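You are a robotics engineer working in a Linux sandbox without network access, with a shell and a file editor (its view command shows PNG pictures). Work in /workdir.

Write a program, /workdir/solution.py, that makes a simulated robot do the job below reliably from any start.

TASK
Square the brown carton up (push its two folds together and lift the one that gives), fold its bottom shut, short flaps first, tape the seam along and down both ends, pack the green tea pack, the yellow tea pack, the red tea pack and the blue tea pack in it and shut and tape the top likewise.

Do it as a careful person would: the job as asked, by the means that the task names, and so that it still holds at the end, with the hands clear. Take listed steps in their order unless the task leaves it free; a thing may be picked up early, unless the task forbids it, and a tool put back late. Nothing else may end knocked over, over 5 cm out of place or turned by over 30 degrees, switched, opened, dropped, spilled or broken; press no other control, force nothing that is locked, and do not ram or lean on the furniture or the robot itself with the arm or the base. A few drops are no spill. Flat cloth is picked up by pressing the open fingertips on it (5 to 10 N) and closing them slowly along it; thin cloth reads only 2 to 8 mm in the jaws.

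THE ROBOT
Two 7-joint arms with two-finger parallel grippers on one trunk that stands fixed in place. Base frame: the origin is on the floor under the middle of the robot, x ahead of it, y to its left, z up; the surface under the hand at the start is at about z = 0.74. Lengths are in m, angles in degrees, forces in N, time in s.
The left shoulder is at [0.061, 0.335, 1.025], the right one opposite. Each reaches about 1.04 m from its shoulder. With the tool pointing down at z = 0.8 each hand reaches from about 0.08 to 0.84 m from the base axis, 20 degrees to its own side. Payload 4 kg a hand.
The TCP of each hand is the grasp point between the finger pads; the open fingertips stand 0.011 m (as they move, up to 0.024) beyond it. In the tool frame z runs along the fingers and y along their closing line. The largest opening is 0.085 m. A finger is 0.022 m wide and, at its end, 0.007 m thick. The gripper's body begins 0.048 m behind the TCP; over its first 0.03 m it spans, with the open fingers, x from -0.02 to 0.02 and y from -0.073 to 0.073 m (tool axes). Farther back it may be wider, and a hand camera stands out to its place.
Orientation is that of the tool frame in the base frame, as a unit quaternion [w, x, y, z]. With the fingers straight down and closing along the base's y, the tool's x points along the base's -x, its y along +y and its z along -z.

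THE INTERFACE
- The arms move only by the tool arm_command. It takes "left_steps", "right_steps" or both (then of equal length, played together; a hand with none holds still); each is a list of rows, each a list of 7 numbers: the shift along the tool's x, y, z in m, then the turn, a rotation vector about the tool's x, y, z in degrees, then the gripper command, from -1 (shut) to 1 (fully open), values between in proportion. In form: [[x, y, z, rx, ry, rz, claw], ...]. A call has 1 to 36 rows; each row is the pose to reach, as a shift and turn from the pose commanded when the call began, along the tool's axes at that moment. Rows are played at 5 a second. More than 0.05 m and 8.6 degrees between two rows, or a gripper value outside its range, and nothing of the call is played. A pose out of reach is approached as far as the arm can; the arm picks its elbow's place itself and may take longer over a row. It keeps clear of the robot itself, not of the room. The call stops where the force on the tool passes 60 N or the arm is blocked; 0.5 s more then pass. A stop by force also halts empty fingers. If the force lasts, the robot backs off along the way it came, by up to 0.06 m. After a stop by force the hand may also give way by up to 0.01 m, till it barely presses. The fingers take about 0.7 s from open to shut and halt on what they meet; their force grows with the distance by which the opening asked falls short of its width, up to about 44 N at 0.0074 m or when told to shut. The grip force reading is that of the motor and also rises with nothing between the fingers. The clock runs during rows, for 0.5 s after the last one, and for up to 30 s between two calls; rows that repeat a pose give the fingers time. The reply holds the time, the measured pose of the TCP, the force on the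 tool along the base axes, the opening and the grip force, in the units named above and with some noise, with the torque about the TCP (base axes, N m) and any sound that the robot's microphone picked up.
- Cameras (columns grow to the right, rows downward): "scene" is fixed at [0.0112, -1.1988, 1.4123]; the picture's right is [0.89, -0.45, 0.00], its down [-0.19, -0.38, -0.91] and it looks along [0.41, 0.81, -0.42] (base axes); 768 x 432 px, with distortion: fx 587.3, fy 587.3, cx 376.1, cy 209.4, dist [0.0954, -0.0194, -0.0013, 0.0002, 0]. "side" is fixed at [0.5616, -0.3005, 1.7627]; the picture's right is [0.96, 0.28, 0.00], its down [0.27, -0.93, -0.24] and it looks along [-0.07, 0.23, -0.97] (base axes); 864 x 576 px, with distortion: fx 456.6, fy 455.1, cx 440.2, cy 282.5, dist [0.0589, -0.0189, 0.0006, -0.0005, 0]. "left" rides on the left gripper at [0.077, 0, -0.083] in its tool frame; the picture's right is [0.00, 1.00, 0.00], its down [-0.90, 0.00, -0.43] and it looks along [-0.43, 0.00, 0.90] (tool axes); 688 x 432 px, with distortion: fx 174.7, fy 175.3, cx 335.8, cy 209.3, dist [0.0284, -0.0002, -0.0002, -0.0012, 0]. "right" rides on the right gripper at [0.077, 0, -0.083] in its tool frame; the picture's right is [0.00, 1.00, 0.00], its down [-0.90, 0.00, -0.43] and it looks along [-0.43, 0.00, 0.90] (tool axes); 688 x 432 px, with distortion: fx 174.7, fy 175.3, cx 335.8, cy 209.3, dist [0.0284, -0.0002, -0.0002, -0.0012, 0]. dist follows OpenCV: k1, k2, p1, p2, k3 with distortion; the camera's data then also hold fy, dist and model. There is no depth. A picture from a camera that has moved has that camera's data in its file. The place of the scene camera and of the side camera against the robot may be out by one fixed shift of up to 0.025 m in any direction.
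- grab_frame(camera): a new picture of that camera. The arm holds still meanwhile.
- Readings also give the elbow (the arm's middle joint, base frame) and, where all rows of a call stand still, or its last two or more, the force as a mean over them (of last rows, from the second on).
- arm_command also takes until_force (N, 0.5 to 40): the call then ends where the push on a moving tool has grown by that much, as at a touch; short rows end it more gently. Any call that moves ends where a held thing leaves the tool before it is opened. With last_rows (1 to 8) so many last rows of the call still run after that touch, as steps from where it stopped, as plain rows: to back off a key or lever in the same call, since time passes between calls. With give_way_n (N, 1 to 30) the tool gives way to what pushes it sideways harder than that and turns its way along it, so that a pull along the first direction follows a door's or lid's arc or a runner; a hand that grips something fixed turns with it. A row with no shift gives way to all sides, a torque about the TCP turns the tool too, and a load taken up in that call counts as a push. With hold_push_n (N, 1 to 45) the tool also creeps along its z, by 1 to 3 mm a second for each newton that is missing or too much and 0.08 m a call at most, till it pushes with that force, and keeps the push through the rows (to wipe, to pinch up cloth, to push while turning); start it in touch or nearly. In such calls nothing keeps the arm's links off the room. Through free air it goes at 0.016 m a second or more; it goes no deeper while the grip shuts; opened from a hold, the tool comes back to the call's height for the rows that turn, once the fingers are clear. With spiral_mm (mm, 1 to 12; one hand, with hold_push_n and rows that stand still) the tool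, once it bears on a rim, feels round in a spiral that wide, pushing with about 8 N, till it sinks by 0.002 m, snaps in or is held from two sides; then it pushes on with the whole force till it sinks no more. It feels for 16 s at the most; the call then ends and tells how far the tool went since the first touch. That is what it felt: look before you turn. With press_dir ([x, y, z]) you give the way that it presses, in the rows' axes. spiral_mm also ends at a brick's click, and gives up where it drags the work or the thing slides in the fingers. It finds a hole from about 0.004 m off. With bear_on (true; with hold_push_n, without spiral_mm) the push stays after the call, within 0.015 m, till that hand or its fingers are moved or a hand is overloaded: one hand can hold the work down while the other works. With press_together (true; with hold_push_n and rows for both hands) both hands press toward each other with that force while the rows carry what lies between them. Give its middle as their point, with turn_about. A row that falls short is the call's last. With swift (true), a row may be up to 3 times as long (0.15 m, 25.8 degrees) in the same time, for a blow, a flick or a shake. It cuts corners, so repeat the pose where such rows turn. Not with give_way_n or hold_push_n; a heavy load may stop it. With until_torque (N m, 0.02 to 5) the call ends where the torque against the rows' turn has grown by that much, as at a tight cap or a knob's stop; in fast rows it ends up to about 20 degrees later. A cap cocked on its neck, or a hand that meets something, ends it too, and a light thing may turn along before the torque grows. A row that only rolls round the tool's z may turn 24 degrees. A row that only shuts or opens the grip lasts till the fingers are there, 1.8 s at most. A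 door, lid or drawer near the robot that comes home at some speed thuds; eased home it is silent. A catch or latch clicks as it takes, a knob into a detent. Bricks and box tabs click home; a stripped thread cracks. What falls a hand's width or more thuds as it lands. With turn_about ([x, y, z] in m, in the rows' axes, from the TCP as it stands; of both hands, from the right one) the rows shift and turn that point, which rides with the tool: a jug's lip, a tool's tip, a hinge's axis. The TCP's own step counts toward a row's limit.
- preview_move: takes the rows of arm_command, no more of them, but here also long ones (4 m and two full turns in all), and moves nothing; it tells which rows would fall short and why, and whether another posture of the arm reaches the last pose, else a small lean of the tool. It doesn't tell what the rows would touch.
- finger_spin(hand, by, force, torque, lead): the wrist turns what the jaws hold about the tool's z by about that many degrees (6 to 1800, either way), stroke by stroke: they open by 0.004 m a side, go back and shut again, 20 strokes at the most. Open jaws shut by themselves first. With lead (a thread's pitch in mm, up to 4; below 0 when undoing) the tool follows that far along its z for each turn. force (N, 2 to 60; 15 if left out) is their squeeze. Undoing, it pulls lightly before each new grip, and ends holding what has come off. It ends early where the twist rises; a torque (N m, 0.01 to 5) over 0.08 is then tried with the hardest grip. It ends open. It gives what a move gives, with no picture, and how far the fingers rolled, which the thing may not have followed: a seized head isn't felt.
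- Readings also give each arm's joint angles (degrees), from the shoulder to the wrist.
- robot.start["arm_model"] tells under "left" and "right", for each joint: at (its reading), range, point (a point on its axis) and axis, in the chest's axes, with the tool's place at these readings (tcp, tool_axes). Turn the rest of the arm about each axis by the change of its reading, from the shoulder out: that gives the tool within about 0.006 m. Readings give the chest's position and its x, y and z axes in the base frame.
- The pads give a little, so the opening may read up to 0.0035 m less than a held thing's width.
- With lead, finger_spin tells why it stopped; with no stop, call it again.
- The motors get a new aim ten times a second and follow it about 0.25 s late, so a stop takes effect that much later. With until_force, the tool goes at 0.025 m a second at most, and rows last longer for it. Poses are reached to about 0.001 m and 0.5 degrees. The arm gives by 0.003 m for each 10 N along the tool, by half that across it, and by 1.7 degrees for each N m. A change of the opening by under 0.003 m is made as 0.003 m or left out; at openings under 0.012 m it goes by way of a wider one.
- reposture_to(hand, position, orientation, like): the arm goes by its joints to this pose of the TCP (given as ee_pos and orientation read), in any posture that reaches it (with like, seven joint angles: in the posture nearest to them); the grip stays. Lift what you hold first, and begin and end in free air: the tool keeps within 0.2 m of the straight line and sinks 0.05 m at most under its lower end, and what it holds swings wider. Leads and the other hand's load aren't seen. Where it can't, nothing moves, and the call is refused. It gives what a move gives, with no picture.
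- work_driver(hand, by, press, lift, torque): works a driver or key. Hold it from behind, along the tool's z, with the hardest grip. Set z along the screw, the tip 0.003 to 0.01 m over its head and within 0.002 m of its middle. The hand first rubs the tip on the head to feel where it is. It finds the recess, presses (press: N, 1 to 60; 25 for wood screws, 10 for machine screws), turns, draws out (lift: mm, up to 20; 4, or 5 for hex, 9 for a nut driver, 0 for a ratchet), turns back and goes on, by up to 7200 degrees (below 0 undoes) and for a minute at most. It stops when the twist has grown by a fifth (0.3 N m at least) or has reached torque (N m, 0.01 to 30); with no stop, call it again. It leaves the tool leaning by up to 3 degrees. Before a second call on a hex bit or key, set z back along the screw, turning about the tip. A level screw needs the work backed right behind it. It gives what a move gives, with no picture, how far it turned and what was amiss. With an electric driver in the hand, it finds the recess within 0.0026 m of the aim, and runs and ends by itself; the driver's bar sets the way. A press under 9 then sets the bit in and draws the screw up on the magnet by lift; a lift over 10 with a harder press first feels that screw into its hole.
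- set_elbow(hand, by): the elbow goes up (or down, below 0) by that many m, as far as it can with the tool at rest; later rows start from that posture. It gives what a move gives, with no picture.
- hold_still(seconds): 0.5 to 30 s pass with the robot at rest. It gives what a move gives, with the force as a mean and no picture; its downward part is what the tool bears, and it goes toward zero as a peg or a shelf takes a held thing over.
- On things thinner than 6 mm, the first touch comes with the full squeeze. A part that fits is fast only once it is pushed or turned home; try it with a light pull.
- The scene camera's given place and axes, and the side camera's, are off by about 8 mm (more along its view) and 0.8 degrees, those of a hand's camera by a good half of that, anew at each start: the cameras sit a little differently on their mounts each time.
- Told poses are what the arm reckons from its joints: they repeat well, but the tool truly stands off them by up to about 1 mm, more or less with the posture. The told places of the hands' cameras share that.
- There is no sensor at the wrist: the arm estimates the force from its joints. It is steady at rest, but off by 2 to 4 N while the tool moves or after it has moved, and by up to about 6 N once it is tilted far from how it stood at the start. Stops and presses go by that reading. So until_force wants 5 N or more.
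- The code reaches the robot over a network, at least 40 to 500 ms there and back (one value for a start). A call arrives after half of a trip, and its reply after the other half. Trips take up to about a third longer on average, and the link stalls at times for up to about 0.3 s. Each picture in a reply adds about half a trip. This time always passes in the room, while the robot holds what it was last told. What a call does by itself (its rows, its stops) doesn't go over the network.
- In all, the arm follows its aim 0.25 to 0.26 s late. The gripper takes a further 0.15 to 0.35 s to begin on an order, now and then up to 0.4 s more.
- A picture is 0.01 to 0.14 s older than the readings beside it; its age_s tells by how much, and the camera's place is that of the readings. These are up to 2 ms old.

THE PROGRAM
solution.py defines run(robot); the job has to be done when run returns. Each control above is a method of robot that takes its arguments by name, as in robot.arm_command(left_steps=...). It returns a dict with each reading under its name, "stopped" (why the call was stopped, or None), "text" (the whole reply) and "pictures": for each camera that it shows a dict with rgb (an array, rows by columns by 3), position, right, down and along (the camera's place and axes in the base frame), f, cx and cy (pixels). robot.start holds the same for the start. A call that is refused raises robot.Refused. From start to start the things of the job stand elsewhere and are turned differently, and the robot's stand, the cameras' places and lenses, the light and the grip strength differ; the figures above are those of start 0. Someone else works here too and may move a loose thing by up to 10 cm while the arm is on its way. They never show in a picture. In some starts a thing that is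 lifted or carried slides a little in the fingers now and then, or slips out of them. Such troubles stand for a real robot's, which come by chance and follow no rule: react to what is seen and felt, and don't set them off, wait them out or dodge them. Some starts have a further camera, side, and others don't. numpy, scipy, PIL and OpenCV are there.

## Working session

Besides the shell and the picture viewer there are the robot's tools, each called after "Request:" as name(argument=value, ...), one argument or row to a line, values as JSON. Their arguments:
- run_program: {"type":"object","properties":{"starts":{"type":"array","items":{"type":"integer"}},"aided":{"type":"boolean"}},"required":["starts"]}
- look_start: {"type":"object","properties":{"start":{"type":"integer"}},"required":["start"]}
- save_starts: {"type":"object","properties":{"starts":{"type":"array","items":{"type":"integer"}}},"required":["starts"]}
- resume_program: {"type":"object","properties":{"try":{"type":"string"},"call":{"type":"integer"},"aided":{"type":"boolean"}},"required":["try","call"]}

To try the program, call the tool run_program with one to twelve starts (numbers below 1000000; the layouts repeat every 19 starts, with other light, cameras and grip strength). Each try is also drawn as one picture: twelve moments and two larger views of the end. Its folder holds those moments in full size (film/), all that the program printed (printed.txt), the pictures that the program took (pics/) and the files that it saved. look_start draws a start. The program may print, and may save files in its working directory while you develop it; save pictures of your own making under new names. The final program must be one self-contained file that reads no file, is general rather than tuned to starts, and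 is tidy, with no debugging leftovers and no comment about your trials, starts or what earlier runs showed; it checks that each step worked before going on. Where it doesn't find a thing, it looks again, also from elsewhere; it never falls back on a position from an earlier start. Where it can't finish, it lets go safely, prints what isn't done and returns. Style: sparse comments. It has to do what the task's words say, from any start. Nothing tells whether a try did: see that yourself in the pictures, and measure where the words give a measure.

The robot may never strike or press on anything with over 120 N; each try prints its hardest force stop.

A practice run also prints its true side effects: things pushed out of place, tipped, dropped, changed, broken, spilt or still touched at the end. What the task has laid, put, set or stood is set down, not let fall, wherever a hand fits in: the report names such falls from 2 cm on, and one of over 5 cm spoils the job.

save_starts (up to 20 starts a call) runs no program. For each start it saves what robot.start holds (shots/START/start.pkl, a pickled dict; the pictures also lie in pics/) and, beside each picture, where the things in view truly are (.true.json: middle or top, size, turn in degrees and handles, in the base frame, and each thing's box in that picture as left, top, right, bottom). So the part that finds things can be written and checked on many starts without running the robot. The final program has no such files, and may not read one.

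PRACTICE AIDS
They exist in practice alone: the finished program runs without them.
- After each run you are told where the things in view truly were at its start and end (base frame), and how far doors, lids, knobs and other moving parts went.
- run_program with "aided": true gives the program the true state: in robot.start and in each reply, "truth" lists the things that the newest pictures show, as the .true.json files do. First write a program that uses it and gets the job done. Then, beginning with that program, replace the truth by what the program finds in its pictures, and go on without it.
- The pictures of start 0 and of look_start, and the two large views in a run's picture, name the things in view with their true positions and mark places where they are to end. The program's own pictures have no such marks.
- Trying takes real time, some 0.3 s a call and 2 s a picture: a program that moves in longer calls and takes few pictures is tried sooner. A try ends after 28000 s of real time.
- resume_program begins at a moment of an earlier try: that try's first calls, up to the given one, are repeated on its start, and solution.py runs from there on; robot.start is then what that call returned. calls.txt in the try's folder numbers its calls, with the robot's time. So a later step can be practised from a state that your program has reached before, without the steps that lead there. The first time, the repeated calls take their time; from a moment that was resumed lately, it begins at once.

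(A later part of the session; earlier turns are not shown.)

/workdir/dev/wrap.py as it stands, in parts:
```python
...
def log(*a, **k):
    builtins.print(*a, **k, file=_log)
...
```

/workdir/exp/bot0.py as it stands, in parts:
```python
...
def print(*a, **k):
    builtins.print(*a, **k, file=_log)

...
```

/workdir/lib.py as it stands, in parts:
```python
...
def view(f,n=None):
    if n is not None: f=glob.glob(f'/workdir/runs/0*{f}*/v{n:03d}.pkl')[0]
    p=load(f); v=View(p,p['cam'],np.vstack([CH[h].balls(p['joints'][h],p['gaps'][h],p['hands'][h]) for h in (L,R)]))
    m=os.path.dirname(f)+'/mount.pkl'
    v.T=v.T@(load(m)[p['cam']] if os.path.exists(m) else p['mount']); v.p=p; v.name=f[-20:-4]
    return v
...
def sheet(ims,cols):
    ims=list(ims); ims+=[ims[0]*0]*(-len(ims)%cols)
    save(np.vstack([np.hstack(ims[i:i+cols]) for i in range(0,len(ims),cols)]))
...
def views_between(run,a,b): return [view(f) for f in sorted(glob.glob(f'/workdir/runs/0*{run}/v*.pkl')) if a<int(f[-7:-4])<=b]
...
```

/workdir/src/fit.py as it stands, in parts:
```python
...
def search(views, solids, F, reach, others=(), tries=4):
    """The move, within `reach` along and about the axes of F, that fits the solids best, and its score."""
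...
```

Request:
run_program(
  starts=[107,108,109,110,111,112],
)

```text
start 107: the program ran to its end; ended at 776 s after 412 calls; force stops 0; side effects: none; picture: runs/066_start107/film.png
truly, at the start (base frame, m): brown carton middle [0.451, -0.168, 0.742], turned -110.0 degrees; tea pack middle [0.404, 0.161, 0.78], turned -157.0 degrees; brown carton inside top [0.409, -0.153, 0.813], turned -110.0 degrees; tea pack middle [0.3, 0.085, 0.78], turned -140.0 degrees; tea pack middle [0.564, 0.032, 0.78], turned 99.0 degrees; tea pack middle [0.621, 0.153, 0.78], turned -5.0 degrees; brown carton left top flap middle [0.539, -0.168, 0.748], turned to 0.0 degrees (shut 90.0, open 0.0); brown carton front top flap middle [0.532, -0.197, 0.742], turned to 0.0 degrees (shut 90.0, open 0.0); brown carton left wall middle [0.461, -0.14, 0.748], turned to 2.0 degrees (shut 90.0, open 0.0); brown carton back top flap middle [0.485, -0.329, 0.751], turned to 0.0 degrees (shut 90.0, open 0.0); brown carton back wall middle [0.404, -0.3, 0.751], turned to 178.0 degrees (shut 90.0, open 0.0); brown carton left bottom flap middle [0.384, -0.112, 0.748], turned to 0.0 degrees (shut 90.0, open 0.0); brown carton front bottom flap middle [0.37, -0.139, 0.742], turned to 0.0 degrees (shut 90.0, open 0.0); brown carton back bottom flap middle [0.322, -0.27, 0.751], turned to 0.0 degrees (shut 90.0, open 0.0); carton leaflet middle [0.824, -0.135, 0.873], turned -80.0 degrees; red tape gun middle [0.618, -0.518, 0.769], turned 7.0 degrees
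truly, at the end (base frame, m): brown carton middle [0.455, -0.263, 0.792], turned -151.0 degrees; tea pack middle [0.48, -0.202, 0.787], turned -150.0 degrees; brown carton inside top [0.42, -0.201, 0.748], turned -151.0 degrees; tea pack middle [0.393, -0.252, 0.787], turned -152.0 degrees; tea pack middle [0.449, -0.147, 0.787], turned -153.0 degrees; tea pack middle [0.361, -0.196, 0.787], turned -150.0 degrees; brown carton left top flap middle [0.478, -0.168, 0.839], turned to 90.0 degrees (shut 90.0, open 0.0); brown carton right top flap middle [0.362, -0.233, 0.839], turned to 90.0 degrees (shut 90.0, open 0.0); brown carton back top flap middle [0.402, -0.169, 0.843], turned to 90.3 degrees (shut 90.0, open 0.0); brown carton front top flap middle [0.438, -0.232, 0.843], turned to 90.3 degrees (shut 90.0, open 0.0); brown carton left wall middle [0.509, -0.151, 0.792], turned to 89.9 degrees (shut 90.0, open 0.0); brown carton right wall middle [0.331, -0.251, 0.792], turned to 89.9 degrees (shut 90.0, open 0.0); brown carton back wall middle [0.385, -0.138, 0.792], turned to 90.1 degrees (shut 90.0, open 0.0); brown carton left bottom flap middle [0.478, -0.168, 0.745], turned to 89.7 degrees (shut 90.0, open 0.0); brown carton back bottom flap middle [0.402, -0.169, 0.742], turned to 90.0 degrees (shut 90.0, open 0.0); brown carton front bottom flap middle [0.438, -0.232, 0.742], turned to 90.0 degrees (shut 90.0, open 0.0)
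truly, parts that move: brown carton left top flap turns from 90 (shut) to 0 (open) degrees: 0 at the start, -4.4 to 90 on the way, 90 at the end; brown carton front top flap turns from 90 (shut) to 0 (open) degrees: 0 at the start, -1 to 90.3 on the way, 90.3 at the end; brown carton left wall turns from 90 (shut) to 0 (open) degrees: 2 at the start, 2 to 135 on the way, 89.9 at the end; brown carton back top flap turns from 90 (shut) to 0 (open) degrees: 0 at the start, -0.4 to 90.4 on the way, 90.3 at the end; brown carton back wall turns from 90 (shut) to 0 (open) degrees: 178 at the start, 45 to 178 on the way, 90.1 at the end; brown carton left bottom flap turns from 90 (shut) to 0 (open) degrees: 0 at the start, 0 to 90 on the way, 89.7 at the end; brown carton front bottom flap turns from 90 (shut) to 0 (open) degrees: 0 at the start, -0.1 to 90.3 on the way, 90 at the end; brown carton back bottom flap turns from 90 (shut) to 0 (open) degrees: 0 at the start, 0 to 90.3 on the way, 90 at the end
stow: the blue tea pack is not where it was

start 108: the program ran to its end; ended at 818 s after 412 calls; force stops 0; side effects: none; picture: runs/066_start108/film.png
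truly, at the start (base frame, m): brown carton middle [0.551, 0.037, 0.742], turned -104.0 degrees; tea pack middle [0.392, 0.096, 0.78], turned -145.0 degrees; brown carton inside top [0.508, 0.048, 0.814], turned -104.0 degrees; tea pack middle [0.278, 0.191, 0.78], turned 13.0 degrees; tea pack middle [0.479, 0.211, 0.78], turned 170.0 degrees; tea pack middle [0.386, 0.208, 0.78], turned -73.0 degrees; brown carton back bottom flap middle [0.433, -0.077, 0.751], turned to 0.0 degrees (shut 90.0, open 0.0); brown carton back wall middle [0.516, -0.098, 0.751], turned to 178.0 degrees (shut 90.0, open 0.0); brown carton front bottom flap middle [0.468, 0.059, 0.742], turned to -0.0 degrees (shut 90.0, open 0.0); brown carton back top flap middle [0.6, -0.12, 0.751], turned to 0.0 degrees (shut 90.0, open 0.0); brown carton left bottom flap middle [0.479, 0.087, 0.748], turned to 0.0 degrees (shut 90.0, open 0.0); brown carton left wall middle [0.559, 0.067, 0.748], turned to 2.0 degrees (shut 90.0, open 0.0); brown carton front top flap middle [0.635, 0.016, 0.742], turned to -0.0 degrees (shut 90.0, open 0.0); brown carton left top flap middle [0.639, 0.046, 0.748], turned to 0.0 degrees (shut 90.0, open 0.0); carton leaflet middle [0.778, -0.125, 0.873], turned -93.0 degrees
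truly, at the end (base frame, m): brown carton middle [0.453, -0.263, 0.792], turned -149.0 degrees; tea pack middle [0.474, -0.203, 0.787], turned -149.0 degrees; brown carton inside top [0.416, -0.201, 0.748], turned -149.0 degrees; tea pack middle [0.39, -0.253, 0.787], turned 30.0 degrees; tea pack middle [0.444, -0.15, 0.787], turned 31.0 degrees; tea pack middle [0.362, -0.201, 0.787], turned 31.0 degrees; brown carton right top flap middle [0.359, -0.235, 0.839], turned to 90.0 degrees (shut 90.0, open 0.0); brown carton left top flap middle [0.473, -0.167, 0.839], turned to 90.0 degrees (shut 90.0, open 0.0); brown carton back top flap middle [0.398, -0.17, 0.843], turned to 90.3 degrees (shut 90.0, open 0.0); brown carton front top flap middle [0.435, -0.232, 0.843], turned to 90.3 degrees (shut 90.0, open 0.0); brown carton right wall middle [0.329, -0.253, 0.792], turned to 89.9 degrees (shut 90.0, open 0.0); brown carton left wall middle [0.504, -0.149, 0.792], turned to 89.9 degrees (shut 90.0, open 0.0); brown carton back wall middle [0.38, -0.139, 0.792], turned to 90.1 degrees (shut 90.0, open 0.0); brown carton left bottom flap middle [0.473, -0.167, 0.745], turned to 89.7 degrees (shut 90.0, open 0.0); brown carton back bottom flap middle [0.398, -0.17, 0.742], turned to 90.0 degrees (shut 90.0, open 0.0); brown carton front bottom flap middle [0.435, -0.232, 0.742], turned to 90.0 degrees (shut 90.0, open 0.0)
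truly, parts that move: brown carton back bottom flap turns from 90 (shut) to 0 (open) degrees: 0 at the start, 0 to 90.3 on the way, 90 at the end; brown carton back wall turns from 90 (shut) to 0 (open) degrees: 178 at the start, 45 to 178 on the way, 90.1 at the end; brown carton front bottom flap turns from 90 (shut) to 0 (open) degrees: -0 at the start, -0.3 to 90.3 on the way, 90 at the end; brown carton back top flap turns from 90 (shut) to 0 (open) degrees: 0 at the start, -0.2 to 90.3 on the way, 90.3 at the end; brown carton left bottom flap turns from 90 (shut) to 0 (open) degrees: 0 at the start, 0 to 90 on the way, 89.7 at the end; brown carton left wall turns from 90 (shut) to 0 (open) degrees: 2 at the start, 2 to 135 on the way, 89.9 at the end; brown carton front top flap turns from 90 (shut) to 0 (open) degrees: -0 at the start, -1.5 to 90.3 on the way, 90.3 at the end; brown carton left top flap turns from 90 (shut) to 0 (open) degrees: 0 at the start, -2.1 to 90 on the way, 90 at the end
tape: the left arm found no way to its next posture
tape: the left arm found no way to its next posture

start 109: the program ran to its end; ended at 1027 s after 435 calls; force stops 0; side effects: none; picture: runs/066_start109/film.png
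truly, at the start (base frame, m): brown carton middle [0.433, -0.261, 0.742], turned -76.0 degrees; tea pack middle [0.387, -0.077, 0.78], turned -152.0 degrees; brown carton inside top [0.389, -0.271, 0.813], turned -76.0 degrees; tea pack middle [0.404, 0.026, 0.78], turned -71.0 degrees; tea pack middle [0.503, -0.075, 0.78], turned -66.0 degrees; tea pack middle [0.607, 0.077, 0.78], turned -48.0 degrees; brown carton back wall middle [0.466, -0.396, 0.751], turned to 178.0 degrees (shut 90.0, open 0.0); brown carton right wall middle [0.473, -0.426, 0.744], turned to 2.0 degrees (shut 90.0, open 0.0); brown carton back top flap middle [0.55, -0.376, 0.751], turned to 0.0 degrees (shut 90.0, open 0.0); brown carton right top flap middle [0.553, -0.406, 0.744], turned to -0.0 degrees (shut 90.0, open 0.0); brown carton back bottom flap middle [0.382, -0.417, 0.751], turned to 0.0 degrees (shut 90.0, open 0.0); brown carton right bottom flap middle [0.393, -0.445, 0.744], turned to -0.0 degrees (shut 90.0, open 0.0); brown carton front top flap middle [0.517, -0.24, 0.742], turned to 0.0 degrees (shut 90.0, open 0.0); brown carton left wall middle [0.425, -0.231, 0.748], turned to 2.0 degrees (shut 90.0, open 0.0); brown carton left top flap middle [0.505, -0.212, 0.748], turned to 0.0 degrees (shut 90.0, open 0.0); brown carton front bottom flap middle [0.349, -0.281, 0.742], turned to 0.0 degrees (shut 90.0, open 0.0)
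truly, at the end (base frame, m): brown carton middle [0.469, -0.291, 0.792], turned -155.0 degrees; tea pack middle [0.499, -0.235, 0.787], turned -156.0 degrees; brown carton inside top [0.439, -0.225, 0.748], turned -155.0 degrees; tea pack middle [0.41, -0.277, 0.787], turned -156.0 degrees; tea pack middle [0.473, -0.175, 0.787], turned 25.0 degrees; tea pack middle [0.381, -0.216, 0.787], turned 25.0 degrees; brown carton left top flap middle [0.499, -0.198, 0.839], turned to 90.0 degrees (shut 90.0, open 0.0); brown carton right top flap middle [0.379, -0.253, 0.839], turned to 90.0 degrees (shut 90.0, open 0.0); brown carton back top flap middle [0.424, -0.192, 0.843], turned to 90.3 degrees (shut 90.0, open 0.0); brown carton front top flap middle [0.454, -0.258, 0.843], turned to 90.3 degrees (shut 90.0, open 0.0); brown carton right wall middle [0.346, -0.267, 0.792], turned to 89.9 degrees (shut 90.0, open 0.0); brown carton left wall middle [0.532, -0.183, 0.792], turned to 89.9 degrees (shut 90.0, open 0.0); brown carton back wall middle [0.409, -0.16, 0.792], turned to 90.1 degrees (shut 90.0, open 0.0); brown carton left bottom flap middle [0.499, -0.198, 0.745], turned to 89.7 degrees (shut 90.0, open 0.0); brown carton back bottom flap middle [0.424, -0.192, 0.742], turned to 90.0 degrees (shut 90.0, open 0.0); brown carton front bottom flap middle [0.454, -0.258, 0.742], turned to 90.0 degrees (shut 90.0, open 0.0)
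truly, parts that move: brown carton back wall turns from 90 (shut) to 0 (open) degrees: 178 at the start, 45 to 178 on the way, 90.1 at the end; brown carton right wall turns from 90 (shut) to 0 (open) degrees: 2 at the start, 2 to 135 on the way, 89.9 at the end; brown carton back top flap turns from 90 (shut) to 0 (open) degrees: 0 at the start, -0.5 to 90.4 on the way, 90.3 at the end; brown carton right top flap turns from 90 (shut) to 0 (open) degrees: -0 at the start, -3.9 to 90 on the way, 90 at the end; brown carton back bottom flap turns from 90 (shut) to 0 (open) degrees: 0 at the start, 0 to 90.3 on the way, 90 at the end; brown carton right bottom flap turns from 90 (shut) to 0 (open) degrees: -0 at the start, -0 to 90 on the way, 89.7 at the end; brown carton front top flap turns from 90 (shut) to 0 (open) degrees: 0 at the start, -1.6 to 90.3 on the way, 90.3 at the end; brown carton left wall turns from 90 (shut) to 0 (open) degrees: 2 at the start, 2 to 135 on the way, 89.9 at the end

start 110: the program ran to its end; ended at 1018 s after 544 calls; force stops 0; side effects: tea pack blue broken; picture: runs/066_start110/film.png
truly, at the start (base frame, m): brown carton middle [0.354, -0.278, 0.742], turned -55.0 degrees; tea pack middle [0.318, -0.056, 0.78], turned 116.0 degrees; brown carton inside top [0.318, -0.303, 0.813], turned -55.0 degrees; tea pack middle [0.482, 0.01, 0.78], turned 3.0 degrees; tea pack middle [0.449, -0.074, 0.78], turned -18.0 degrees; tea pack middle [0.493, 0.104, 0.78], turned -167.0 degrees; brown carton right wall middle [0.452, -0.416, 0.744], turned to 2.0 degrees (shut 90.0, open 0.0); brown carton back wall middle [0.435, -0.392, 0.751], turned to 178.0 degrees (shut 90.0, open 0.0); brown carton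 back top flap middle [0.505, -0.342, 0.751], turned to 0.0 degrees (shut 90.0, open 0.0); red tape gun middle [0.44, -0.635, 0.769], turned 5.0 degrees; brown carton right bottom flap middle [0.385, -0.464, 0.744], turned to -0.0 degrees (shut 90.0, open 0.0); brown carton back bottom flap middle [0.364, -0.442, 0.751], turned to 0.0 degrees (shut 90.0, open 0.0); carton leaflet middle [0.707, -0.302, 0.873], turned -96.0 degrees; brown carton left top flap middle [0.404, -0.205, 0.748], turned to 0.0 degrees (shut 90.0, open 0.0); brown carton front top flap middle [0.424, -0.228, 0.742], turned to 0.0 degrees (shut 90.0, open 0.0); brown carton front bottom flap middle [0.284, -0.327, 0.742], turned to 0.0 degrees (shut 90.0, open 0.0)
truly, at the end (base frame, m): brown carton middle [0.502, -0.354, 0.792], turned -98.0 degrees; tea pack middle [0.469, -0.298, 0.787], turned -97.0 degrees; brown carton inside top [0.431, -0.344, 0.748], turned -98.0 degrees; tea pack middle [0.455, -0.397, 0.787], turned 82.0 degrees; tea pack middle [0.406, -0.292, 0.787], turned 82.0 degrees; tea pack middle [0.424, -0.169, 0.78], turned 178.0 degrees; brown carton left top flap middle [0.445, -0.242, 0.875], turned to -1.4 degrees (shut 90.0, open 0.0); brown carton left wall middle [0.445, -0.243, 0.792], turned to 90.0 degrees (shut 90.0, open 0.0); brown carton back top flap middle [0.361, -0.334, 0.879], turned to 1.4 degrees (shut 90.0, open 0.0); brown carton front top flap middle [0.502, -0.354, 0.879], turned to 0.3 degrees (shut 90.0, open 0.0); brown carton back wall middle [0.36, -0.334, 0.792], turned to 90.0 degrees (shut 90.0, open 0.0); brown carton left bottom flap middle [0.44, -0.278, 0.746], turned to 89.9 degrees (shut 90.0, open 0.0); brown carton back bottom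 flap middle [0.395, -0.339, 0.742], turned to 90.2 degrees (shut 90.0, open 0.0); brown carton right top flap middle [0.417, -0.446, 0.875], turned to -1.4 degrees (shut 90.0, open 0.0); brown carton front bottom flap middle [0.467, -0.349, 0.742], turned to 90.2 degrees (shut 90.0, open 0.0); brown carton right wall middle [0.417, -0.445, 0.792], turned to 90.0 degrees (shut 90.0, open 0.0)
truly, parts that move: brown carton right wall turns from 90 (shut) to 0 (open) degrees: 2 at the start, 2 to 135 on the way, 90 at the end; brown carton back wall turns from 90 (shut) to 0 (open) degrees: 178 at the start, 45 to 178 on the way, 90 at the end; brown carton back top flap turns from 90 (shut) to 0 (open) degrees: 0 at the start, -0.2 to 4 on the way, 1.4 at the end; brown carton right bottom flap turns from 90 (shut) to 0 (open) degrees: -0 at the start, -0 to 90 on the way, 89.9 at the end; brown carton back bottom flap turns from 90 (shut) to 0 (open) degrees: 0 at the start, 0 to 90.3 on the way, 90.2 at the end; brown carton left top flap turns from 90 (shut) to 0 (open) degrees: 0 at the start, -3.2 to 0 on the way, -1.4 at the end; brown carton front top flap turns from 90 (shut) to 0 (open) degrees: 0 at the start, -1 to 1.7 on the way, 0.3 at the end; brown carton front bottom flap turns from 90 (shut) to 0 (open) degrees: 0 at the start, -0.1 to 90.3 on the way, 90.2 at the end
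clear_way: the red tea pack slipped out of the fingers
stow: the blue tea pack slipped out of the fingers
stow: the fingers missed the blue tea pack
stow: the fingers missed the blue tea pack
stow: the fingers missed the blue tea pack
stow: the fingers missed the blue tea pack
stow: the fingers missed the blue tea pack
stow: the fingers missed the blue tea pack

start 111: the program ran to its end; ended at 833 s after 390 calls; force stops 0; side effects: none; picture: runs/066_start111/film.png
truly, at the start (base frame, m): brown carton middle [0.39, -0.14, 0.742], turned -86.0 degrees; tea pack middle [0.247, 0.161, 0.78], turned -179.0 degrees; brown carton inside top [0.346, -0.143, 0.813], turned -86.0 degrees; tea pack middle [0.561, 0.134, 0.78], turned -102.0 degrees; tea pack middle [0.245, 0.012, 0.78], turned -16.0 degrees; tea pack middle [0.381, 0.081, 0.78], turned 77.0 degrees; brown carton left wall middle [0.388, -0.11, 0.748], turned to 2.0 degrees (shut 90.0, open 0.0); brown carton left top flap middle [0.47, -0.103, 0.748], turned to 0.0 degrees (shut 90.0, open 0.0); brown carton front top flap middle [0.476, -0.133, 0.742], turned to 0.0 degrees (shut 90.0, open 0.0); brown carton back wall middle [0.401, -0.279, 0.751], turned to 178.0 degrees (shut 90.0, open 0.0); brown carton back top flap middle [0.487, -0.272, 0.751], turned to 0.0 degrees (shut 90.0, open 0.0); brown carton left bottom flap middle [0.306, -0.116, 0.748], turned to 0.0 degrees (shut 90.0, open 0.0); brown carton front bottom flap middle [0.304, -0.146, 0.742], turned to 0.0 degrees (shut 90.0, open 0.0); brown carton right wall middle [0.404, -0.309, 0.744], turned to 2.0 degrees (shut 90.0, open 0.0); brown carton back bottom flap middle [0.315, -0.286, 0.751],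 turned to 0.0 degrees (shut 90.0, open 0.0); brown carton right bottom flap middle [0.321, -0.316, 0.744], turned to -0.0 degrees (shut 90.0, open 0.0)
truly, at the end (base frame, m): brown carton middle [0.45, -0.264, 0.792], turned -151.0 degrees; tea pack middle [0.478, -0.205, 0.787], turned -151.0 degrees; brown carton inside top [0.415, -0.201, 0.748], turned -151.0 degrees; tea pack middle [0.393, -0.253, 0.787], turned -152.0 degrees; tea pack middle [0.445, -0.147, 0.787], turned -151.0 degrees; tea pack middle [0.359, -0.197, 0.787], turned -151.0 degrees; brown carton right top flap middle [0.357, -0.233, 0.839], turned to 90.0 degrees (shut 90.0, open 0.0); brown carton left top flap middle [0.472, -0.168, 0.839], turned to 90.0 degrees (shut 90.0, open 0.0); brown carton back top flap middle [0.397, -0.169, 0.843], turned to 90.3 degrees (shut 90.0, open 0.0); brown carton front top flap middle [0.433, -0.232, 0.843], turned to 90.3 degrees (shut 90.0, open 0.0); brown carton right wall middle [0.326, -0.251, 0.792], turned to 90.0 degrees (shut 90.0, open 0.0); brown carton left wall middle [0.504, -0.151, 0.792], turned to 90.0 degrees (shut 90.0, open 0.0); brown carton back wall middle [0.38, -0.138, 0.792], turned to 90.0 degrees (shut 90.0, open 0.0); brown carton left bottom flap middle [0.472, -0.168, 0.745], turned to 89.7 degrees (shut 90.0, open 0.0); brown carton back bottom flap middle [0.397, -0.169, 0.742], turned to 90.0 degrees (shut 90.0, open 0.0); brown carton front bottom flap middle [0.433, -0.232, 0.742], turned to 90.0 degrees (shut 90.0, open 0.0)
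truly, parts that move: brown carton left wall turns from 90 (shut) to 0 (open) degrees: 2 at the start, 2 to 135 on the way, 90 at the end; brown carton left top flap turns from 90 (shut) to 0 (open) degrees: 0 at the start, -4.5 to 90 on the way, 90 at the end; brown carton front top flap turns from 90 (shut) to 0 (open) degrees: 0 at the start, -1 to 90.3 on the way, 90.3 at the end; brown carton back wall turns from 90 (shut) to 0 (open) degrees: 178 at the start, 45 to 178 on the way, 90 at the end; brown carton back top flap turns from 90 (shut) to 0 (open) degrees: 0 at the start, -0.3 to 90.3 on the way, 90.3 at the end; brown carton left bottom flap turns from 90 (shut) to 0 (open) degrees: 0 at the start, 0 to 90 on the way, 89.7 at the end; brown carton front bottom flap turns from 90 (shut) to 0 (open) degrees: 0 at the start, -0.3 to 90.3 on the way, 90 at the end; brown carton right wall turns from 90 (shut) to 0 (open) degrees: 2 at the start, 2 to 135 on the way, 90 at the end

start 112: the program ran to its end; ended at 790 s after 388 calls; force stops 0; side effects: none; picture: runs/066_start112/film.png
truly, at the start (base frame, m): brown carton middle [0.442, -0.197, 0.742], turned -64.0 degrees; tea pack middle [0.376, -0.011, 0.78], turned 76.0 degrees; brown carton inside top [0.402, -0.216, 0.814], turned -64.0 degrees; tea pack middle [0.639, -0.01, 0.78], turned 132.0 degrees; tea pack middle [0.506, 0.038, 0.78], turned -43.0 degrees; tea pack middle [0.634, 0.097, 0.78], turned 107.0 degrees; brown carton back wall middle [0.503, -0.323, 0.751], turned to 178.0 degrees (shut 90.0, open 0.0); brown carton back bottom flap middle [0.425, -0.36, 0.751], turned to 0.0 degrees (shut 90.0, open 0.0); brown carton right wall middle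 [0.516, -0.35, 0.744], turned to 2.0 degrees (shut 90.0, open 0.0); brown carton back top flap middle [0.581, -0.286, 0.751], turned to 0.0 degrees (shut 90.0, open 0.0); brown carton left wall middle [0.429, -0.17, 0.748], turned to 2.0 degrees (shut 90.0, open 0.0); brown carton right bottom flap middle [0.442, -0.386, 0.744], turned to -0.0 degrees (shut 90.0, open 0.0); brown carton front bottom flap middle [0.364, -0.234, 0.742], turned to -0.0 degrees (shut 90.0, open 0.0); brown carton left bottom flap middle [0.355, -0.205, 0.748], turned to 0.0 degrees (shut 90.0, open 0.0); brown carton right top flap middle [0.59, -0.314, 0.744], turned to -0.0 degrees (shut 90.0, open 0.0); brown carton front top flap middle [0.52, -0.159, 0.742], turned to -0.0 degrees (shut 90.0, open 0.0)
truly, at the end (base frame, m): brown carton middle [0.47, -0.266, 0.792], turned -154.0 degrees; tea pack middle [0.499, -0.207, 0.787], turned 26.0 degrees; brown carton inside top [0.439, -0.201, 0.748], turned -154.0 degrees; tea pack middle [0.408, -0.251, 0.787], turned -155.0 degrees; tea pack middle [0.472, -0.149, 0.787], turned -154.0 degrees; tea pack middle [0.382, -0.193, 0.787], turned -155.0 degrees; brown carton right top flap middle [0.379, -0.23, 0.839], turned to 90.0 degrees (shut 90.0, open 0.0); brown carton left top flap middle [0.498, -0.173, 0.839], turned to 90.0 degrees (shut 90.0, open 0.0); brown carton back top flap middle [0.423, -0.169, 0.843], turned to 90.3 degrees (shut 90.0, open 0.0); brown carton front top flap middle [0.454, -0.234, 0.843], turned to 90.3 degrees (shut 90.0, open 0.0); brown carton right wall middle [0.347, -0.245, 0.792], turned to 89.9 degrees (shut 90.0, open 0.0); brown carton left wall middle [0.531, -0.157, 0.792], turned to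 89.9 degrees (shut 90.0, open 0.0); brown carton back wall middle [0.408, -0.137, 0.792], turned to 90.1 degrees (shut 90.0, open 0.0); brown carton left bottom flap middle [0.498, -0.173, 0.745], turned to 89.7 degrees (shut 90.0, open 0.0); brown carton back bottom flap middle [0.423, -0.169, 0.742], turned to 90.0 degrees (shut 90.0, open 0.0); brown carton front bottom flap middle [0.454, -0.234, 0.742], turned to 90.0 degrees (shut 90.0, open 0.0)
truly, parts that move: brown carton back wall turns from 90 (shut) to 0 (open) degrees: 178 at the start, 45 to 178 on the way, 90.1 at the end; brown carton back bottom flap turns from 90 (shut) to 0 (open) degrees: 0 at the start, 0 to 90.3 on the way, 90 at the end; brown carton right wall turns from 90 (shut) to 0 (open) degrees: 2 at the start, 2 to 135 on the way, 89.9 at the end; brown carton back top flap turns from 90 (shut) to 0 (open) degrees: 0 at the start, -0.6 to 90.4 on the way, 90.3 at the end; brown carton left wall turns from 90 (shut) to 0 (open) degrees: 2 at the start, 2 to 135 on the way, 89.9 at the end; brown carton right bottom flap turns from 90 (shut) to 0 (open) degrees: -0 at the start, -0 to 90.1 on the way, 89.7 at the end; brown carton front bottom flap turns from 90 (shut) to 0 (open) degrees: -0 at the start, -0.3 to 90.3 on the way, 90 at the end; brown carton left bottom flap turns from 90 (shut) to 0 (open) degrees: 0 at the start, 0 to 90.3 on the way, 89.7 at the end
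```

```bash
cd /workdir; ./sm 66 | grep -v "~ room\|MOVED aim" | cut -c1-230; n=$(grep -n "blue tea pack slipped" runs/066_start110/log.txt | cut -d: -f1); sed -n "$((n-12)),$((n+62))p" runs/066_start110/log.txt | grep -v "look_around\|let_go\|look_inside" | cut -c1-150
```

```text
runs/066_start107 surv lay_ open squa roll fold leng tape cros roll roll stow stow stow stow stow stow stow fold leng tape | repost 13 cpu 79
   min score box 0.23 pack 0.39 gun 0.47 heldgun 0.45 heldpack 0.53 stowed 0.29 sweep 0.29 ################ ################
   253 !! stow the blue tea pack is not where it was
   271 ~ FOUND blue [0.532 0.175 0.78 ] [0. 0. 1.]  
   412 END []
runs/066_start108 surv lay_ open squa roll fold leng tape cros roll roll stow stow stow stow stow fold leng tape tape tape | repost 22 cpu 78
   min score box 0.24 pack 0.40 gun 0.45 heldgun 0.42 heldpack 0.38 stowed 0.25 sweep 0.34 ################ ################
   30 ~ MOVED green [0.392 0.096 0.78 ] [0.363 0.099 0.78 ] 
   312 REFUSED reposture_to it found no way there; nothing moved [-164.    3.  136.  111.   13.   38.  -66.] [array([-38.,  65., -86.,  91.,  -5.,  63.,  43.]), array([ -38.,   
   325 REFUSED reposture_to it found no way there; nothing moved [ 51.  45. -46.  41.  46.  96.  73.] [array([-166.,  -15.,  154.,   94.,  153.,  -56., -153.]), array([ -64.,   
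   325 REFUSED reposture_to it found no way there; nothing moved [-57.  15.  54.  67.  99.  20. -40.] [array([-166.,  -15.,  154.,   94.,  153.,  -56., -153.]), array([ -64.,   
   325 REFUSED reposture_to it found no way there; nothing moved [-111.    0.  104.   80.  126.  -18.  -96.] [array([-166.,  -15.,  154.,   94.,  153.,  -56., -153.]), array([ -
   325 !! tape the left arm found no way to its next posture
   330 REFUSED reposture_to it found no way there; nothing moved [ 51.  46. -48.  42.  48.  96.  72.] [array([-166.,  -15.,  154.,   94.,  153.,  -56., -152.]), array([ -64.,   
   330 REFUSED reposture_to it found no way there; nothing moved [-57.  16.  53.  68. 100.  20. -40.] [array([-166.,  -15.,  154.,   94.,  153.,  -56., -152.]), array([ -64.,   
   330 REFUSED reposture_to it found no way there; nothing moved [-112.    0.  103.   81.  127.  -18.  -96.] [array([-166.,  -15.,  154.,   94.,  153.,  -56., -152.]), array([ -
   330 !! tape the left arm found no way to its next posture
   335 REFUSED reposture_to it found no way there; nothing moved [ 51.  46. -48.  42.  48.  96.  72.] [array([-166.,  -15.,  154.,   94.,  153.,  -56., -152.]), array([ -64.,   
   404 END []
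runs/066_start109 surv clea clea lay_ open squa roll fold leng tape cros roll roll stow stow stow stow stow fold leng tape | repost 16 cpu 77
   min score box 0.23 pack 0.36 gun 0.44 heldgun 0.40 heldpack 0.35 stowed 0.28 sweep 0.34 ################ ################
   435 END []
runs/066_start110 surv clea clea clea clea lay_ open squa roll fold leng tape cros roll roll stow stow stow stow stow stow stow stow stow stow stow stow stow stow stow stow stow stow | repost 16 cpu 140
   min score box 0.23 pack 0.25 gun 0.46 heldgun 0.47 heldpack 0.25 stowed 0.30 sweep 0.29 ################
   50 !! clear_way the red tea pack slipped out of the fingers
   66 ~ FOUND red [ 0.458 -0.083  0.78 ] [0. 0. 1.]  
   237 REFUSED reposture_to it found no way there; nothing moved [-26.  37. -76. 122.  36. -13.  62.] [array([  32.,   41.,  -80.,   83.,   74.,   75., -112.]), array([-43.,  43
   348 348 [677] stow:15 R:e56,263,0 F0,1,0 g62.0 >heard: thud >stopped in row 7 (right hand): the held thing left the tool; the commanded pose is now the measured one
   349 !! stow the blue tea pack slipped out of the fingers
   376 ~ FOUND blue [ 0.461 -0.176  0.766] [0. 1. 0.]  
   391 !! stow the fingers missed the blue tea pack
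   403 ~ FOUND blue [ 0.46  -0.18   0.766] [0. 1. 0.]  
   417 !! stow the fingers missed the blue tea pack
   429 ~ FOUND blue [ 0.459 -0.183  0.766] [0. 1. 0.]  
   443 !! stow the fingers missed the blue tea pack
   455 ~ FOUND blue [ 0.458 -0.186  0.766] [0. 1. 0.]  
   489 !! stow the fingers missed the blue tea pack
   501 ~ FOUND blue [ 0.42  -0.169  0.78 ] [0. 0. 1.]  
   513 !! stow the fingers missed the blue tea pack
   525 ~ FOUND blue [ 0.417 -0.169  0.78 ] [0. 0. 1.]  
   537 !! stow the fingers missed the blue tea pack
   543 END ['packing the blue tea pack', 'folding its top', 'taping its top']
runs/066_start111 surv lay_ open squa roll fold leng tape cros roll roll stow stow stow stow stow fold leng tape | repost 11 cpu 70
   min score box 0.22 pack 0.40 gun 0.43 heldgun 0.43 heldpack 0.46 stowed 0.28 sweep 0.34 ################ ################
   390 END []
runs/066_start112 surv lay_ open squa roll fold leng tape cros roll roll stow stow stow stow stow fold leng tape | repost 10 cpu 69
   min score box 0.22 pack 0.45 gun 0.44 heldgun 0.42 heldpack 0.46 stowed 0.27 sweep 0.33 ################ ################
   388 END []
== 19 stow call 337 cpu 77
338 [661] park:2 L:F2,-1,1 g80.8
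339 [665] carrying:9 R:F1,0,-2 g84.8
340 [666] descend:3 R:F-1,0,0 g84.8
~ pack blue 0.50 
343 [668] descend:3 R:F0,0,0 g84.8
344 [670] descend:4 R:F1,1,0 g84.8
345 [672] carrying:14 R:F1,1,0 g68.8 s10
346 [673] carrying:16 R:F1,2,3 g66.8 s16
347 [675] stow:14 R:F0,1,-2 g66.8
348 [677] stow:15 R:e56,263,0 F0,1,0 g62.0 >heard: thud >stopped in row 7 (right hand): the held thing left the tool; the commanded pose is now the me
349 [680] stow:15 L:F0,-2,1 g80.8 R:F-1,0,-1 g62.0
!! stow the blue tea pack slipped out of the fingers
== 20 stow call 354 cpu 78
355 [685] park:2 L:F0,-2,1 g84.8
~ box 0.23 0.429 -0.345 y-97.4 w90.0 f[0 0 0 0]  
~ inside blue 0.17
~ tilted blue 0.17
~ box 0.29 0.431 -0.345 y-98.1 w90.0 f[0 0 0 0]  
~ sweep blue 0.46
~ tilted blue 0.46
~ FOUND blue [ 0.461 -0.176  0.766] [0. 1. 0.]  
== 21 stow call 379 cpu 91
~ easiest right 0 of 84 cost 1.5 least 1.5
380 [730] park:2 L:F1,0,2 g84.8
381 [732] carrying:9 R:F0,2,-1 g85.3
382 [736] carrying:9 reposture_to R:F1,1,0 g85.3 [-78   5 -59 100  -4  53  32]->[  1  14 -64 108  59  80  66]
383 [738] carrying:9 R:F0,0,0 g85.3
384 [739] descend:3 R:F0,0,0 g85.3
~ pack blue 0.36 
387 [742] descend:3 R:F1,1,0 g85.3
388 [744] descend:4 R:F0,1,-1 g85.3
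389 [746] carrying:14 R:F0,2,0 g67.2 s14
390 [747] carrying:16 R:F0,1,-1 g63.3 s0 >heard: crack >stopped in row 1 (right hand): the held thing left the tool; the commanded pose is now the mea
391 [749] carrying:16 L:F1,0,1 g84.8 R:F0,1,-1 g63.3
!! stow the fingers missed the blue tea pack
== 22 stow call 394 cpu 94
~ box 0.30 0.431 -0.345 y-98.1 w90.0 f[0 0 0 0]  
~ sweep blue 0.40
~ tilted blue 0.40
~ FOUND blue [ 0.46  -0.18   0.766] [0. 1. 0.]  
== 23 stow call 406 cpu 101
~ easiest right 0 of 84 cost 1.5 least 1.5
407 [780] park:2 L:F1,-1,1 g84.8
408 [781] carrying:9 R:F0,2,-1 g84.0
409 [786] carrying:9 reposture_to R:F1,1,-1 g84.0 [-84   7 -68 100   0  53  29]->[  2  13 -62 108  58  78  67]
410 [787] carrying:9 R:F0,1,0 g84.0
411 [788] descend:3 R:F1,0,0 g84.0
~ pack blue 0.29 
414 [790] descend:3 R:F0,0,-2 g84.0
415 [792] descend:4 R:F0,1,0 g84.0
416 [793] carrying:14 R:F0,1,0 g67.2 s0
417 [795] carrying:16 R:F0,1,-1 g63.3 s0
!! stow the fingers missed the blue tea pack
== 24 stow call 420 cpu 104
```

```bash
cd /workdir && cat > /tmp/p.py <<'E'
import glob,re
rows=[]
for f in sorted(glob.glob('runs/0[56]*_start*/log.txt')):
    L=open(f).read().split('\n')
    st=[int(m.group(1)) for l in L if (m:=re.search(r'(?:take_gun|tape):\d+ R:\S+ g2\d\.\d s(\d+)',l))]
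    out=[];last=-9
    for l in L:
        m=re.match(r'(\d+) \[\d+\] (?:carrying|take\w*|stow):\d+ ([LR]):\S+ g(\S+) s(\d+)',l)
        if m and 45<float(m.group(3))<80:
            n=int(m.group(1))
            s='%s/%s'%(m.group(3),m.group(4))+('!CRACK' if 'crack' in l else '')
            if n==last+1: out[-1]+='>'+s
            else: out.append(m.group(2)+s)
            last=n
    if out and st and f>'runs/054': rows.append((st[0],f[5:-8],out[:8]))
for r in sorted(rows): print(r[0],r[1].replace('start',''),*r[2])
E
python3 /tmp/p.py; grep -l crack runs/*/log.txt; ./lg 66_start110 38 51 150
```

```text
22 065_101 R69.6/6>68.7/12 R69.3/6>68.7/12 R69.3/6>68.7/12 L69.3/5>68.7/11 R55.7/17 R69.3/6>68.7/12
23 061_48 R69.3/7>68.7/14
24 062_48 R69.3/8>68.7/14 R69.3/7>68.7/13 R69.3/8>68.7/14
27 062_55 R69.1/10>68.5/24 R69.1/10>68.5/24 R69.1/10>68.5/24 L69.1/10>68.8/25 R69.4/10>68.8/25
28 061_55 R69.4/10>68.8/25
28 062_46 R69.1/10>68.5/18 R69.1/10>68.8/18 R69.1/9>68.5/18 L69.1/9>68.5/26 R69.1/10>68.8/18
28 065_105 R69.2/7>68.9/14 R69.2/5>68.9/16 R69.2/5>68.3/16 R69.5/7>68.9/14
31 065_103 R69.4/7>68.7/16 L69.4/6>68.7/17 R67.3/0>63.2/0 R69.7/5>68.7/17 R69.4/6>68.7/17 L69.4/6>68.3/17 R69.4/6>68.7/17
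32 066_109 L68.8/11>67.2/17 L68.8/11>68.4/29 R68.0/5>67.2/18 R68.8/12>67.6/19 R68.8/10>68.4/20 L69.2/10>68.4/28
32 066_111 L69.2/8>68.0/18 R68.8/7>68.0/16 R69.2/7>68.4/19 R69.2/7>68.0/18
32 066_112 R69.2/8>68.9/17 R69.5/5>68.9/16 R69.5/6>69.2/16 L69.2/6>68.9/16 R69.2/8>68.9/17
33 065_104 L69.2/8>68.8/17 R69.2/9>68.4/19 R69.6/9 L69.2/9>68.8/20 R69.2/8>68.8/20
34 061_49 R69.2/8>67.7/20
35 061_60 R69.3/9>68.9/18
35 062_49 R69.2/8>67.7/20 R68.9/10>67.2/15 R69.2/8>67.7/18 R68.9/8>68.0/19
36 062_60 R69.3/8>68.9/18 R69.3/7>68.5/20 R69.3/7>68.5/21 L69.5/7>68.9/20 R69.3/7>68.5/20
36 065_106 R69.2/9>68.4/18 R69.2/7>68.8/18 R69.2/7>68.8/18 R69.2/7>68.8/18
38 061_73 R69.2/8>68.3/19
38 062_73 R69.2/9>68.3/19 L69.2/7 R68.8/8>68.3/18 R68.8/9>68.3/19 R69.2/9>68.1/18
38 066_110 L69.2/8>66.8/15 L68.8/11>67.7/22 L68.4/7>67.7/19 R67.7/4>66.4/17 R69.2/10>68.0/22 L68.0/8 R68.4/6>67.7/19 R68.8/10>66.8/16
40 066_107 R69.2/9>68.4/20 R69.6/8>68.8/23 R69.6/8>68.8/23 L69.2/7>68.4/23 R69.2/8>68.4/23
41 062_62 L69.1/10>68.8/21 L69.1/8>68.8/20 L69.1/10>68.5/21 R69.1/8>68.8/21 R69.1/8>68.5/20 L69.1/8>68.5/20 R69.1/8>68.5/20
41 065_100 L69.1/11>68.5/23 L69.1/11>68.5/24 R68.8/13>68.5/25 L69.1/11>67.6/21 R68.5/6>67.6/21 R68.8/11>68.5/25 L69.1/10>66.7/20 R69.1/11>67.6/21
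41 065_102 L69.1/10>68.5/24 R69.1/10>68.5/24 L51.2/11>50.9/22 R69.1/9>68.5/24 R69.1/10>68.5/24 R69.1/10>68.5/24
41 066_108 R68.7/11>65.2/12 R68.7/10>65.9/16 L51.2/12>48.0/18 R68.7/11>65.7/15 R68.7/13>65.9/14
runs/066_start110/log.txt
38 bring:19 L:F0,0,0 g80.0
== 2 clear_way call 38 cpu 24
39 park:2 R:F1,1,2 g85.3
40 carrying:9 L:F-1,1,2 g85.3
41 descend:3 L:F0,0,0 g85.3
~ pack red 0.51 
44 descend:3 L:F1,2,2 g85.3
45 descend:4 L:F-1,2,2 g85.3
46 carrying:14 L:F-1,3,3 g68.8 s11
47 carrying:16 L:F-1,2,4 g67.7 s22
48 bring:14 L:e-1,0,-6 F2,1,0 g63.3 >stop4l left-tool
49 bring:14 L:F1,2,-2 g63.3 R:F0,1,2 g85.3
50 bring:15 L:F0,0,0 g63.3
!! clear_way the red tea pack slipped out of the fingers
```

```bash
cd /workdir && grep -A9 "~ pack green" runs/066_start108/log.txt | cut -c1-130; grep -A9 "~ pack green" runs/066_start107/log.txt | cut -c1-130; cat > /tmp/p.py <<'E'
from lib import *
import re
ims=[]
for run in ('66_start108','66_start107'):
    txt=open(f'runs/0{run}/log.txt').read()
    n=int(re.findall(r'^(\d+) \[\d+\] stow:15',txt,re.M)[0])
    v=views_between(run,n,n+6)[0]; ims.append(cv2.resize(v.rgb[150:366,170:514],(688,432),interpolation=cv2.INTER_CUBIC))
for n in (386,413):
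    ims.append(view('66_start110',n).rgb)
sheet(ims,2)
E
./py /tmp/p.py
```

```text
~ pack green 0.50 
196 [414] descend:3 R:F-1,0,-1 g85.3
197 [415] descend:4 R:F-1,1,0 g85.3
198 [417] carrying:14 R:F-2,1,0 g68.7 s11
199 [420] carrying:16 R:F-2,0,3 g65.2 s12
200 [421] stow:14 R:F-1,0,-1 g65.2
201 [424] stow:15 R:F-1,-1,-1 g65.2
~ held pack green 0.51 [0. 0. 0.] [0. 0. 0.]
~ box 0.26 0.432 -0.182 y-98.0 w90.0 f[0 0 0 0]  
204 [431] set_down:2 R:F-1,0,-2 g65.2
~ pack green 0.43 
192 [376] descend:3 R:F0,-1,0 g85.2
193 [377] descend:4 R:F1,0,1 g85.2
194 [378] carrying:14 R:F1,0,2 g69.2 s9
195 [380] carrying:16 R:F0,0,2 g68.4 s20
196 [382] stow:14 R:F2,-2,-3 g68.4
197 [384] stow:15 R:F0,2,-1 g68.4
~ held pack green 0.69 [0. 0. 0.] [0. 0. 0.]
~ box 0.28 0.430 -0.233 y-98.7 w90.0 f[0 0 0 0]  
200 [390] set_down:2 R:F1,0,-3 g68.4
```

View /workdir/tmp/a.png

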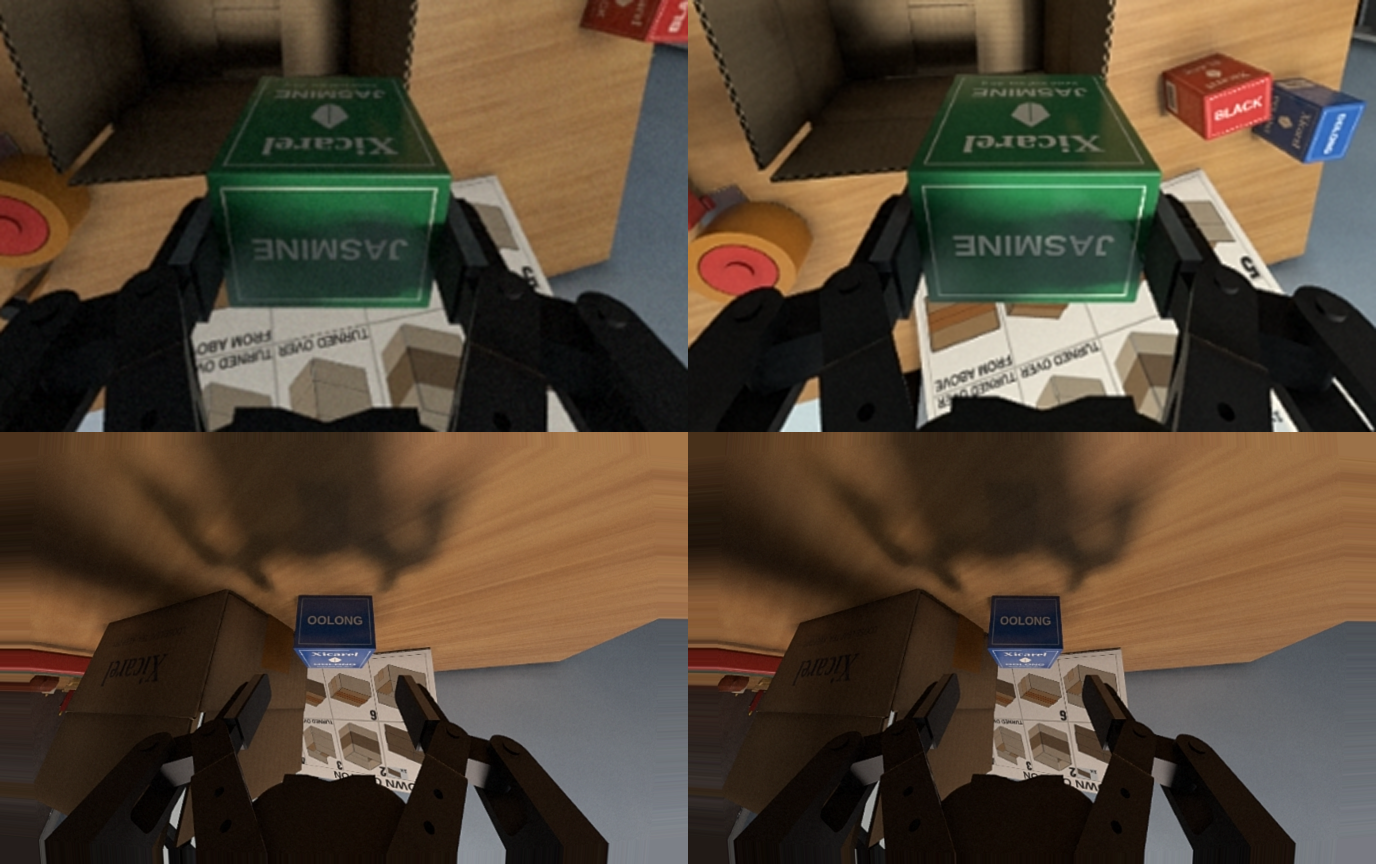

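```bash
cd /workdir && for f in runs/04[3-9]_*/log.txt runs/05[0-3]_*/log.txt; do echo "$(echo $f | cut -c6-16) $(grep -E '^[0-9]+ \[[0-9]+\] (carrying|take_pack|stow|pick|lift|take|grasp)[a-z_]*:[0-9]+ [LR]:\S+ g(6|5)[0-9]\.[0-9] s[1-9]' $f | grep -oE 'g[0-9.]+ s[0-9]+' | head -9 | tr -d 'g' | tr '\n' ',') | $(grep -c 'pack slipped' $f) $(grep -oE 'g2[0-9]\.[0-9] s[1-9][0-9]+' $f | head -1)"; done | grep -E "[0-9]\.[0-9] s[0-9]+,"; grep -l "squeeze(h) < 16" runs/*/solution.py | head -1
```

```text
047_start12 69.5 s7,68.8 s17,69.2 s7,68.8 s14,51.7 s7,51.1 s17,69.2 s7,68.8 s17, | 0 g22.0 s28
047_start13 69.3 s7,68.4 s16,69.3 s7,68.4 s17,51.7 s8,51.3 s16,69.3 s7,68.4 s17,69.3 s7, | 1 g22.0 s28
047_start14 69.2 s9,68.0 s18,69.2 s6,68.4 s20, | 0 g22.0 s42
047_start15 69.5 s8,69.1 s17,69.5 s8,69.1 s20,69.1 s6,68.8 s14,69.1 s9,68.8 s16,69.1 s7, | 1 g22.0 s22
047_start2/ 69.1 s12,67.9 s26,69.1 s13,68.4 s26,69.1 s12,68.4 s25,69.1 s12,67.9 s26,68.9 s8, | 0 g22.1 s43
047_start4/ 69.3 s7,68.7 s18,69.3 s7,68.7 s16,69.3 s8,68.7 s16,69.3 s8,68.7 s15,69.3 s8, | 1 g21.9 s30
048_start20 69.2 s10,68.4 s23,69.5 s8,68.8 s23,68.8 s23,69.2 s8,68.4 s23, | 0 g22.0 s39
048_start22 69.3 s8,68.4 s20,69.3 s8,68.4 s20, | 0 g22.0 s35
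048_start24 68.7 s10,68.4 s19,69.3 s9,68.4 s22,69.3 s8,67.6 s20,68.4 s7,67.6 s18,69.3 s9, | 2 g22.0 s37
048_start25 68.9 s9,68.3 s16,69.2 s8,68.3 s16,69.2 s8,69.2 s9,68.3 s17,69.2 s9,68.3 s17, | 0 g22.1 s27
048_start26 69.2 s7,68.3 s19,69.2 s8,68.3 s19, | 0 g22.1 s39
048_start27 69.2 s9,68.0 s22,69.2 s9,68.3 s20,69.2 s7,68.3 s22,69.2 s9,67.7 s17,69.2 s10, | 1 g21.9 s39
048_start33 69.2 s7,68.9 s17,69.2 s8,68.9 s18,69.2 s7,68.9 s17,69.2 s7,68.9 s18, | 0 g21.9 s20
049_start20 69.2 s10,68.8 s23,51.3 s11,50.9 s22,69.5 s7,68.8 s23,69.5 s8,68.8 s23,51.3 s11, | 3 
050_start20 51.3 s11,50.9 s21, | 0 
051_start20 69.2 s10,68.8 s23, | 1 
052_start20 69.2 s9,68.8 s23,69.2 s9,68.8 s23,69.5 s11,68.8 s23,69.2 s7,68.4 s22, | 4 
053_start10 68.8 s9,68.4 s24,69.2 s10,67.6 s19,68.8 s8,67.6 s23,68.8 s6,68.0 s19,68.4 s6, | 1 g22.0 s41
053_start11 69.1 s6,68.8 s14,69.1 s6,68.8 s15,69.1 s6,68.8 s12,69.1 s6,68.8 s13, | 0 g22.0 s24
053_start17 69.2 s7,68.8 s16,69.2 s8,68.8 s17,69.6 s8,68.8 s17,69.2 s7,68.8 s17,69.2 s8, | 0 g22.0 s30
053_start19 69.2 s6,68.7 s12,69.2 s5,68.7 s12,69.2 s6,68.7 s12,69.6 s6,69.2 s13, | 1 g22.0 s23
053_start35 68.8 s13,68.0 s21,69.1 s10,67.0 s17,68.8 s9,68.0 s19,68.8 s14,67.7 s20,68.4 s8, | 0 g22.0 s34
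053_start37 69.2 s9,68.8 s19,69.2 s7,68.8 s18,69.2 s7,68.8 s18,69.2 s7,68.8 s18,69.2 s7, | 0 g22.0 s37
053_start45 69.1 s7,68.3 s16,51.3 s7,50.8 s17,69.7 s7,68.9 s17,69.1 s7,68.3 s17,69.1 s7, | 0 g21.9 s29
runs/047_start1/solution.py
```

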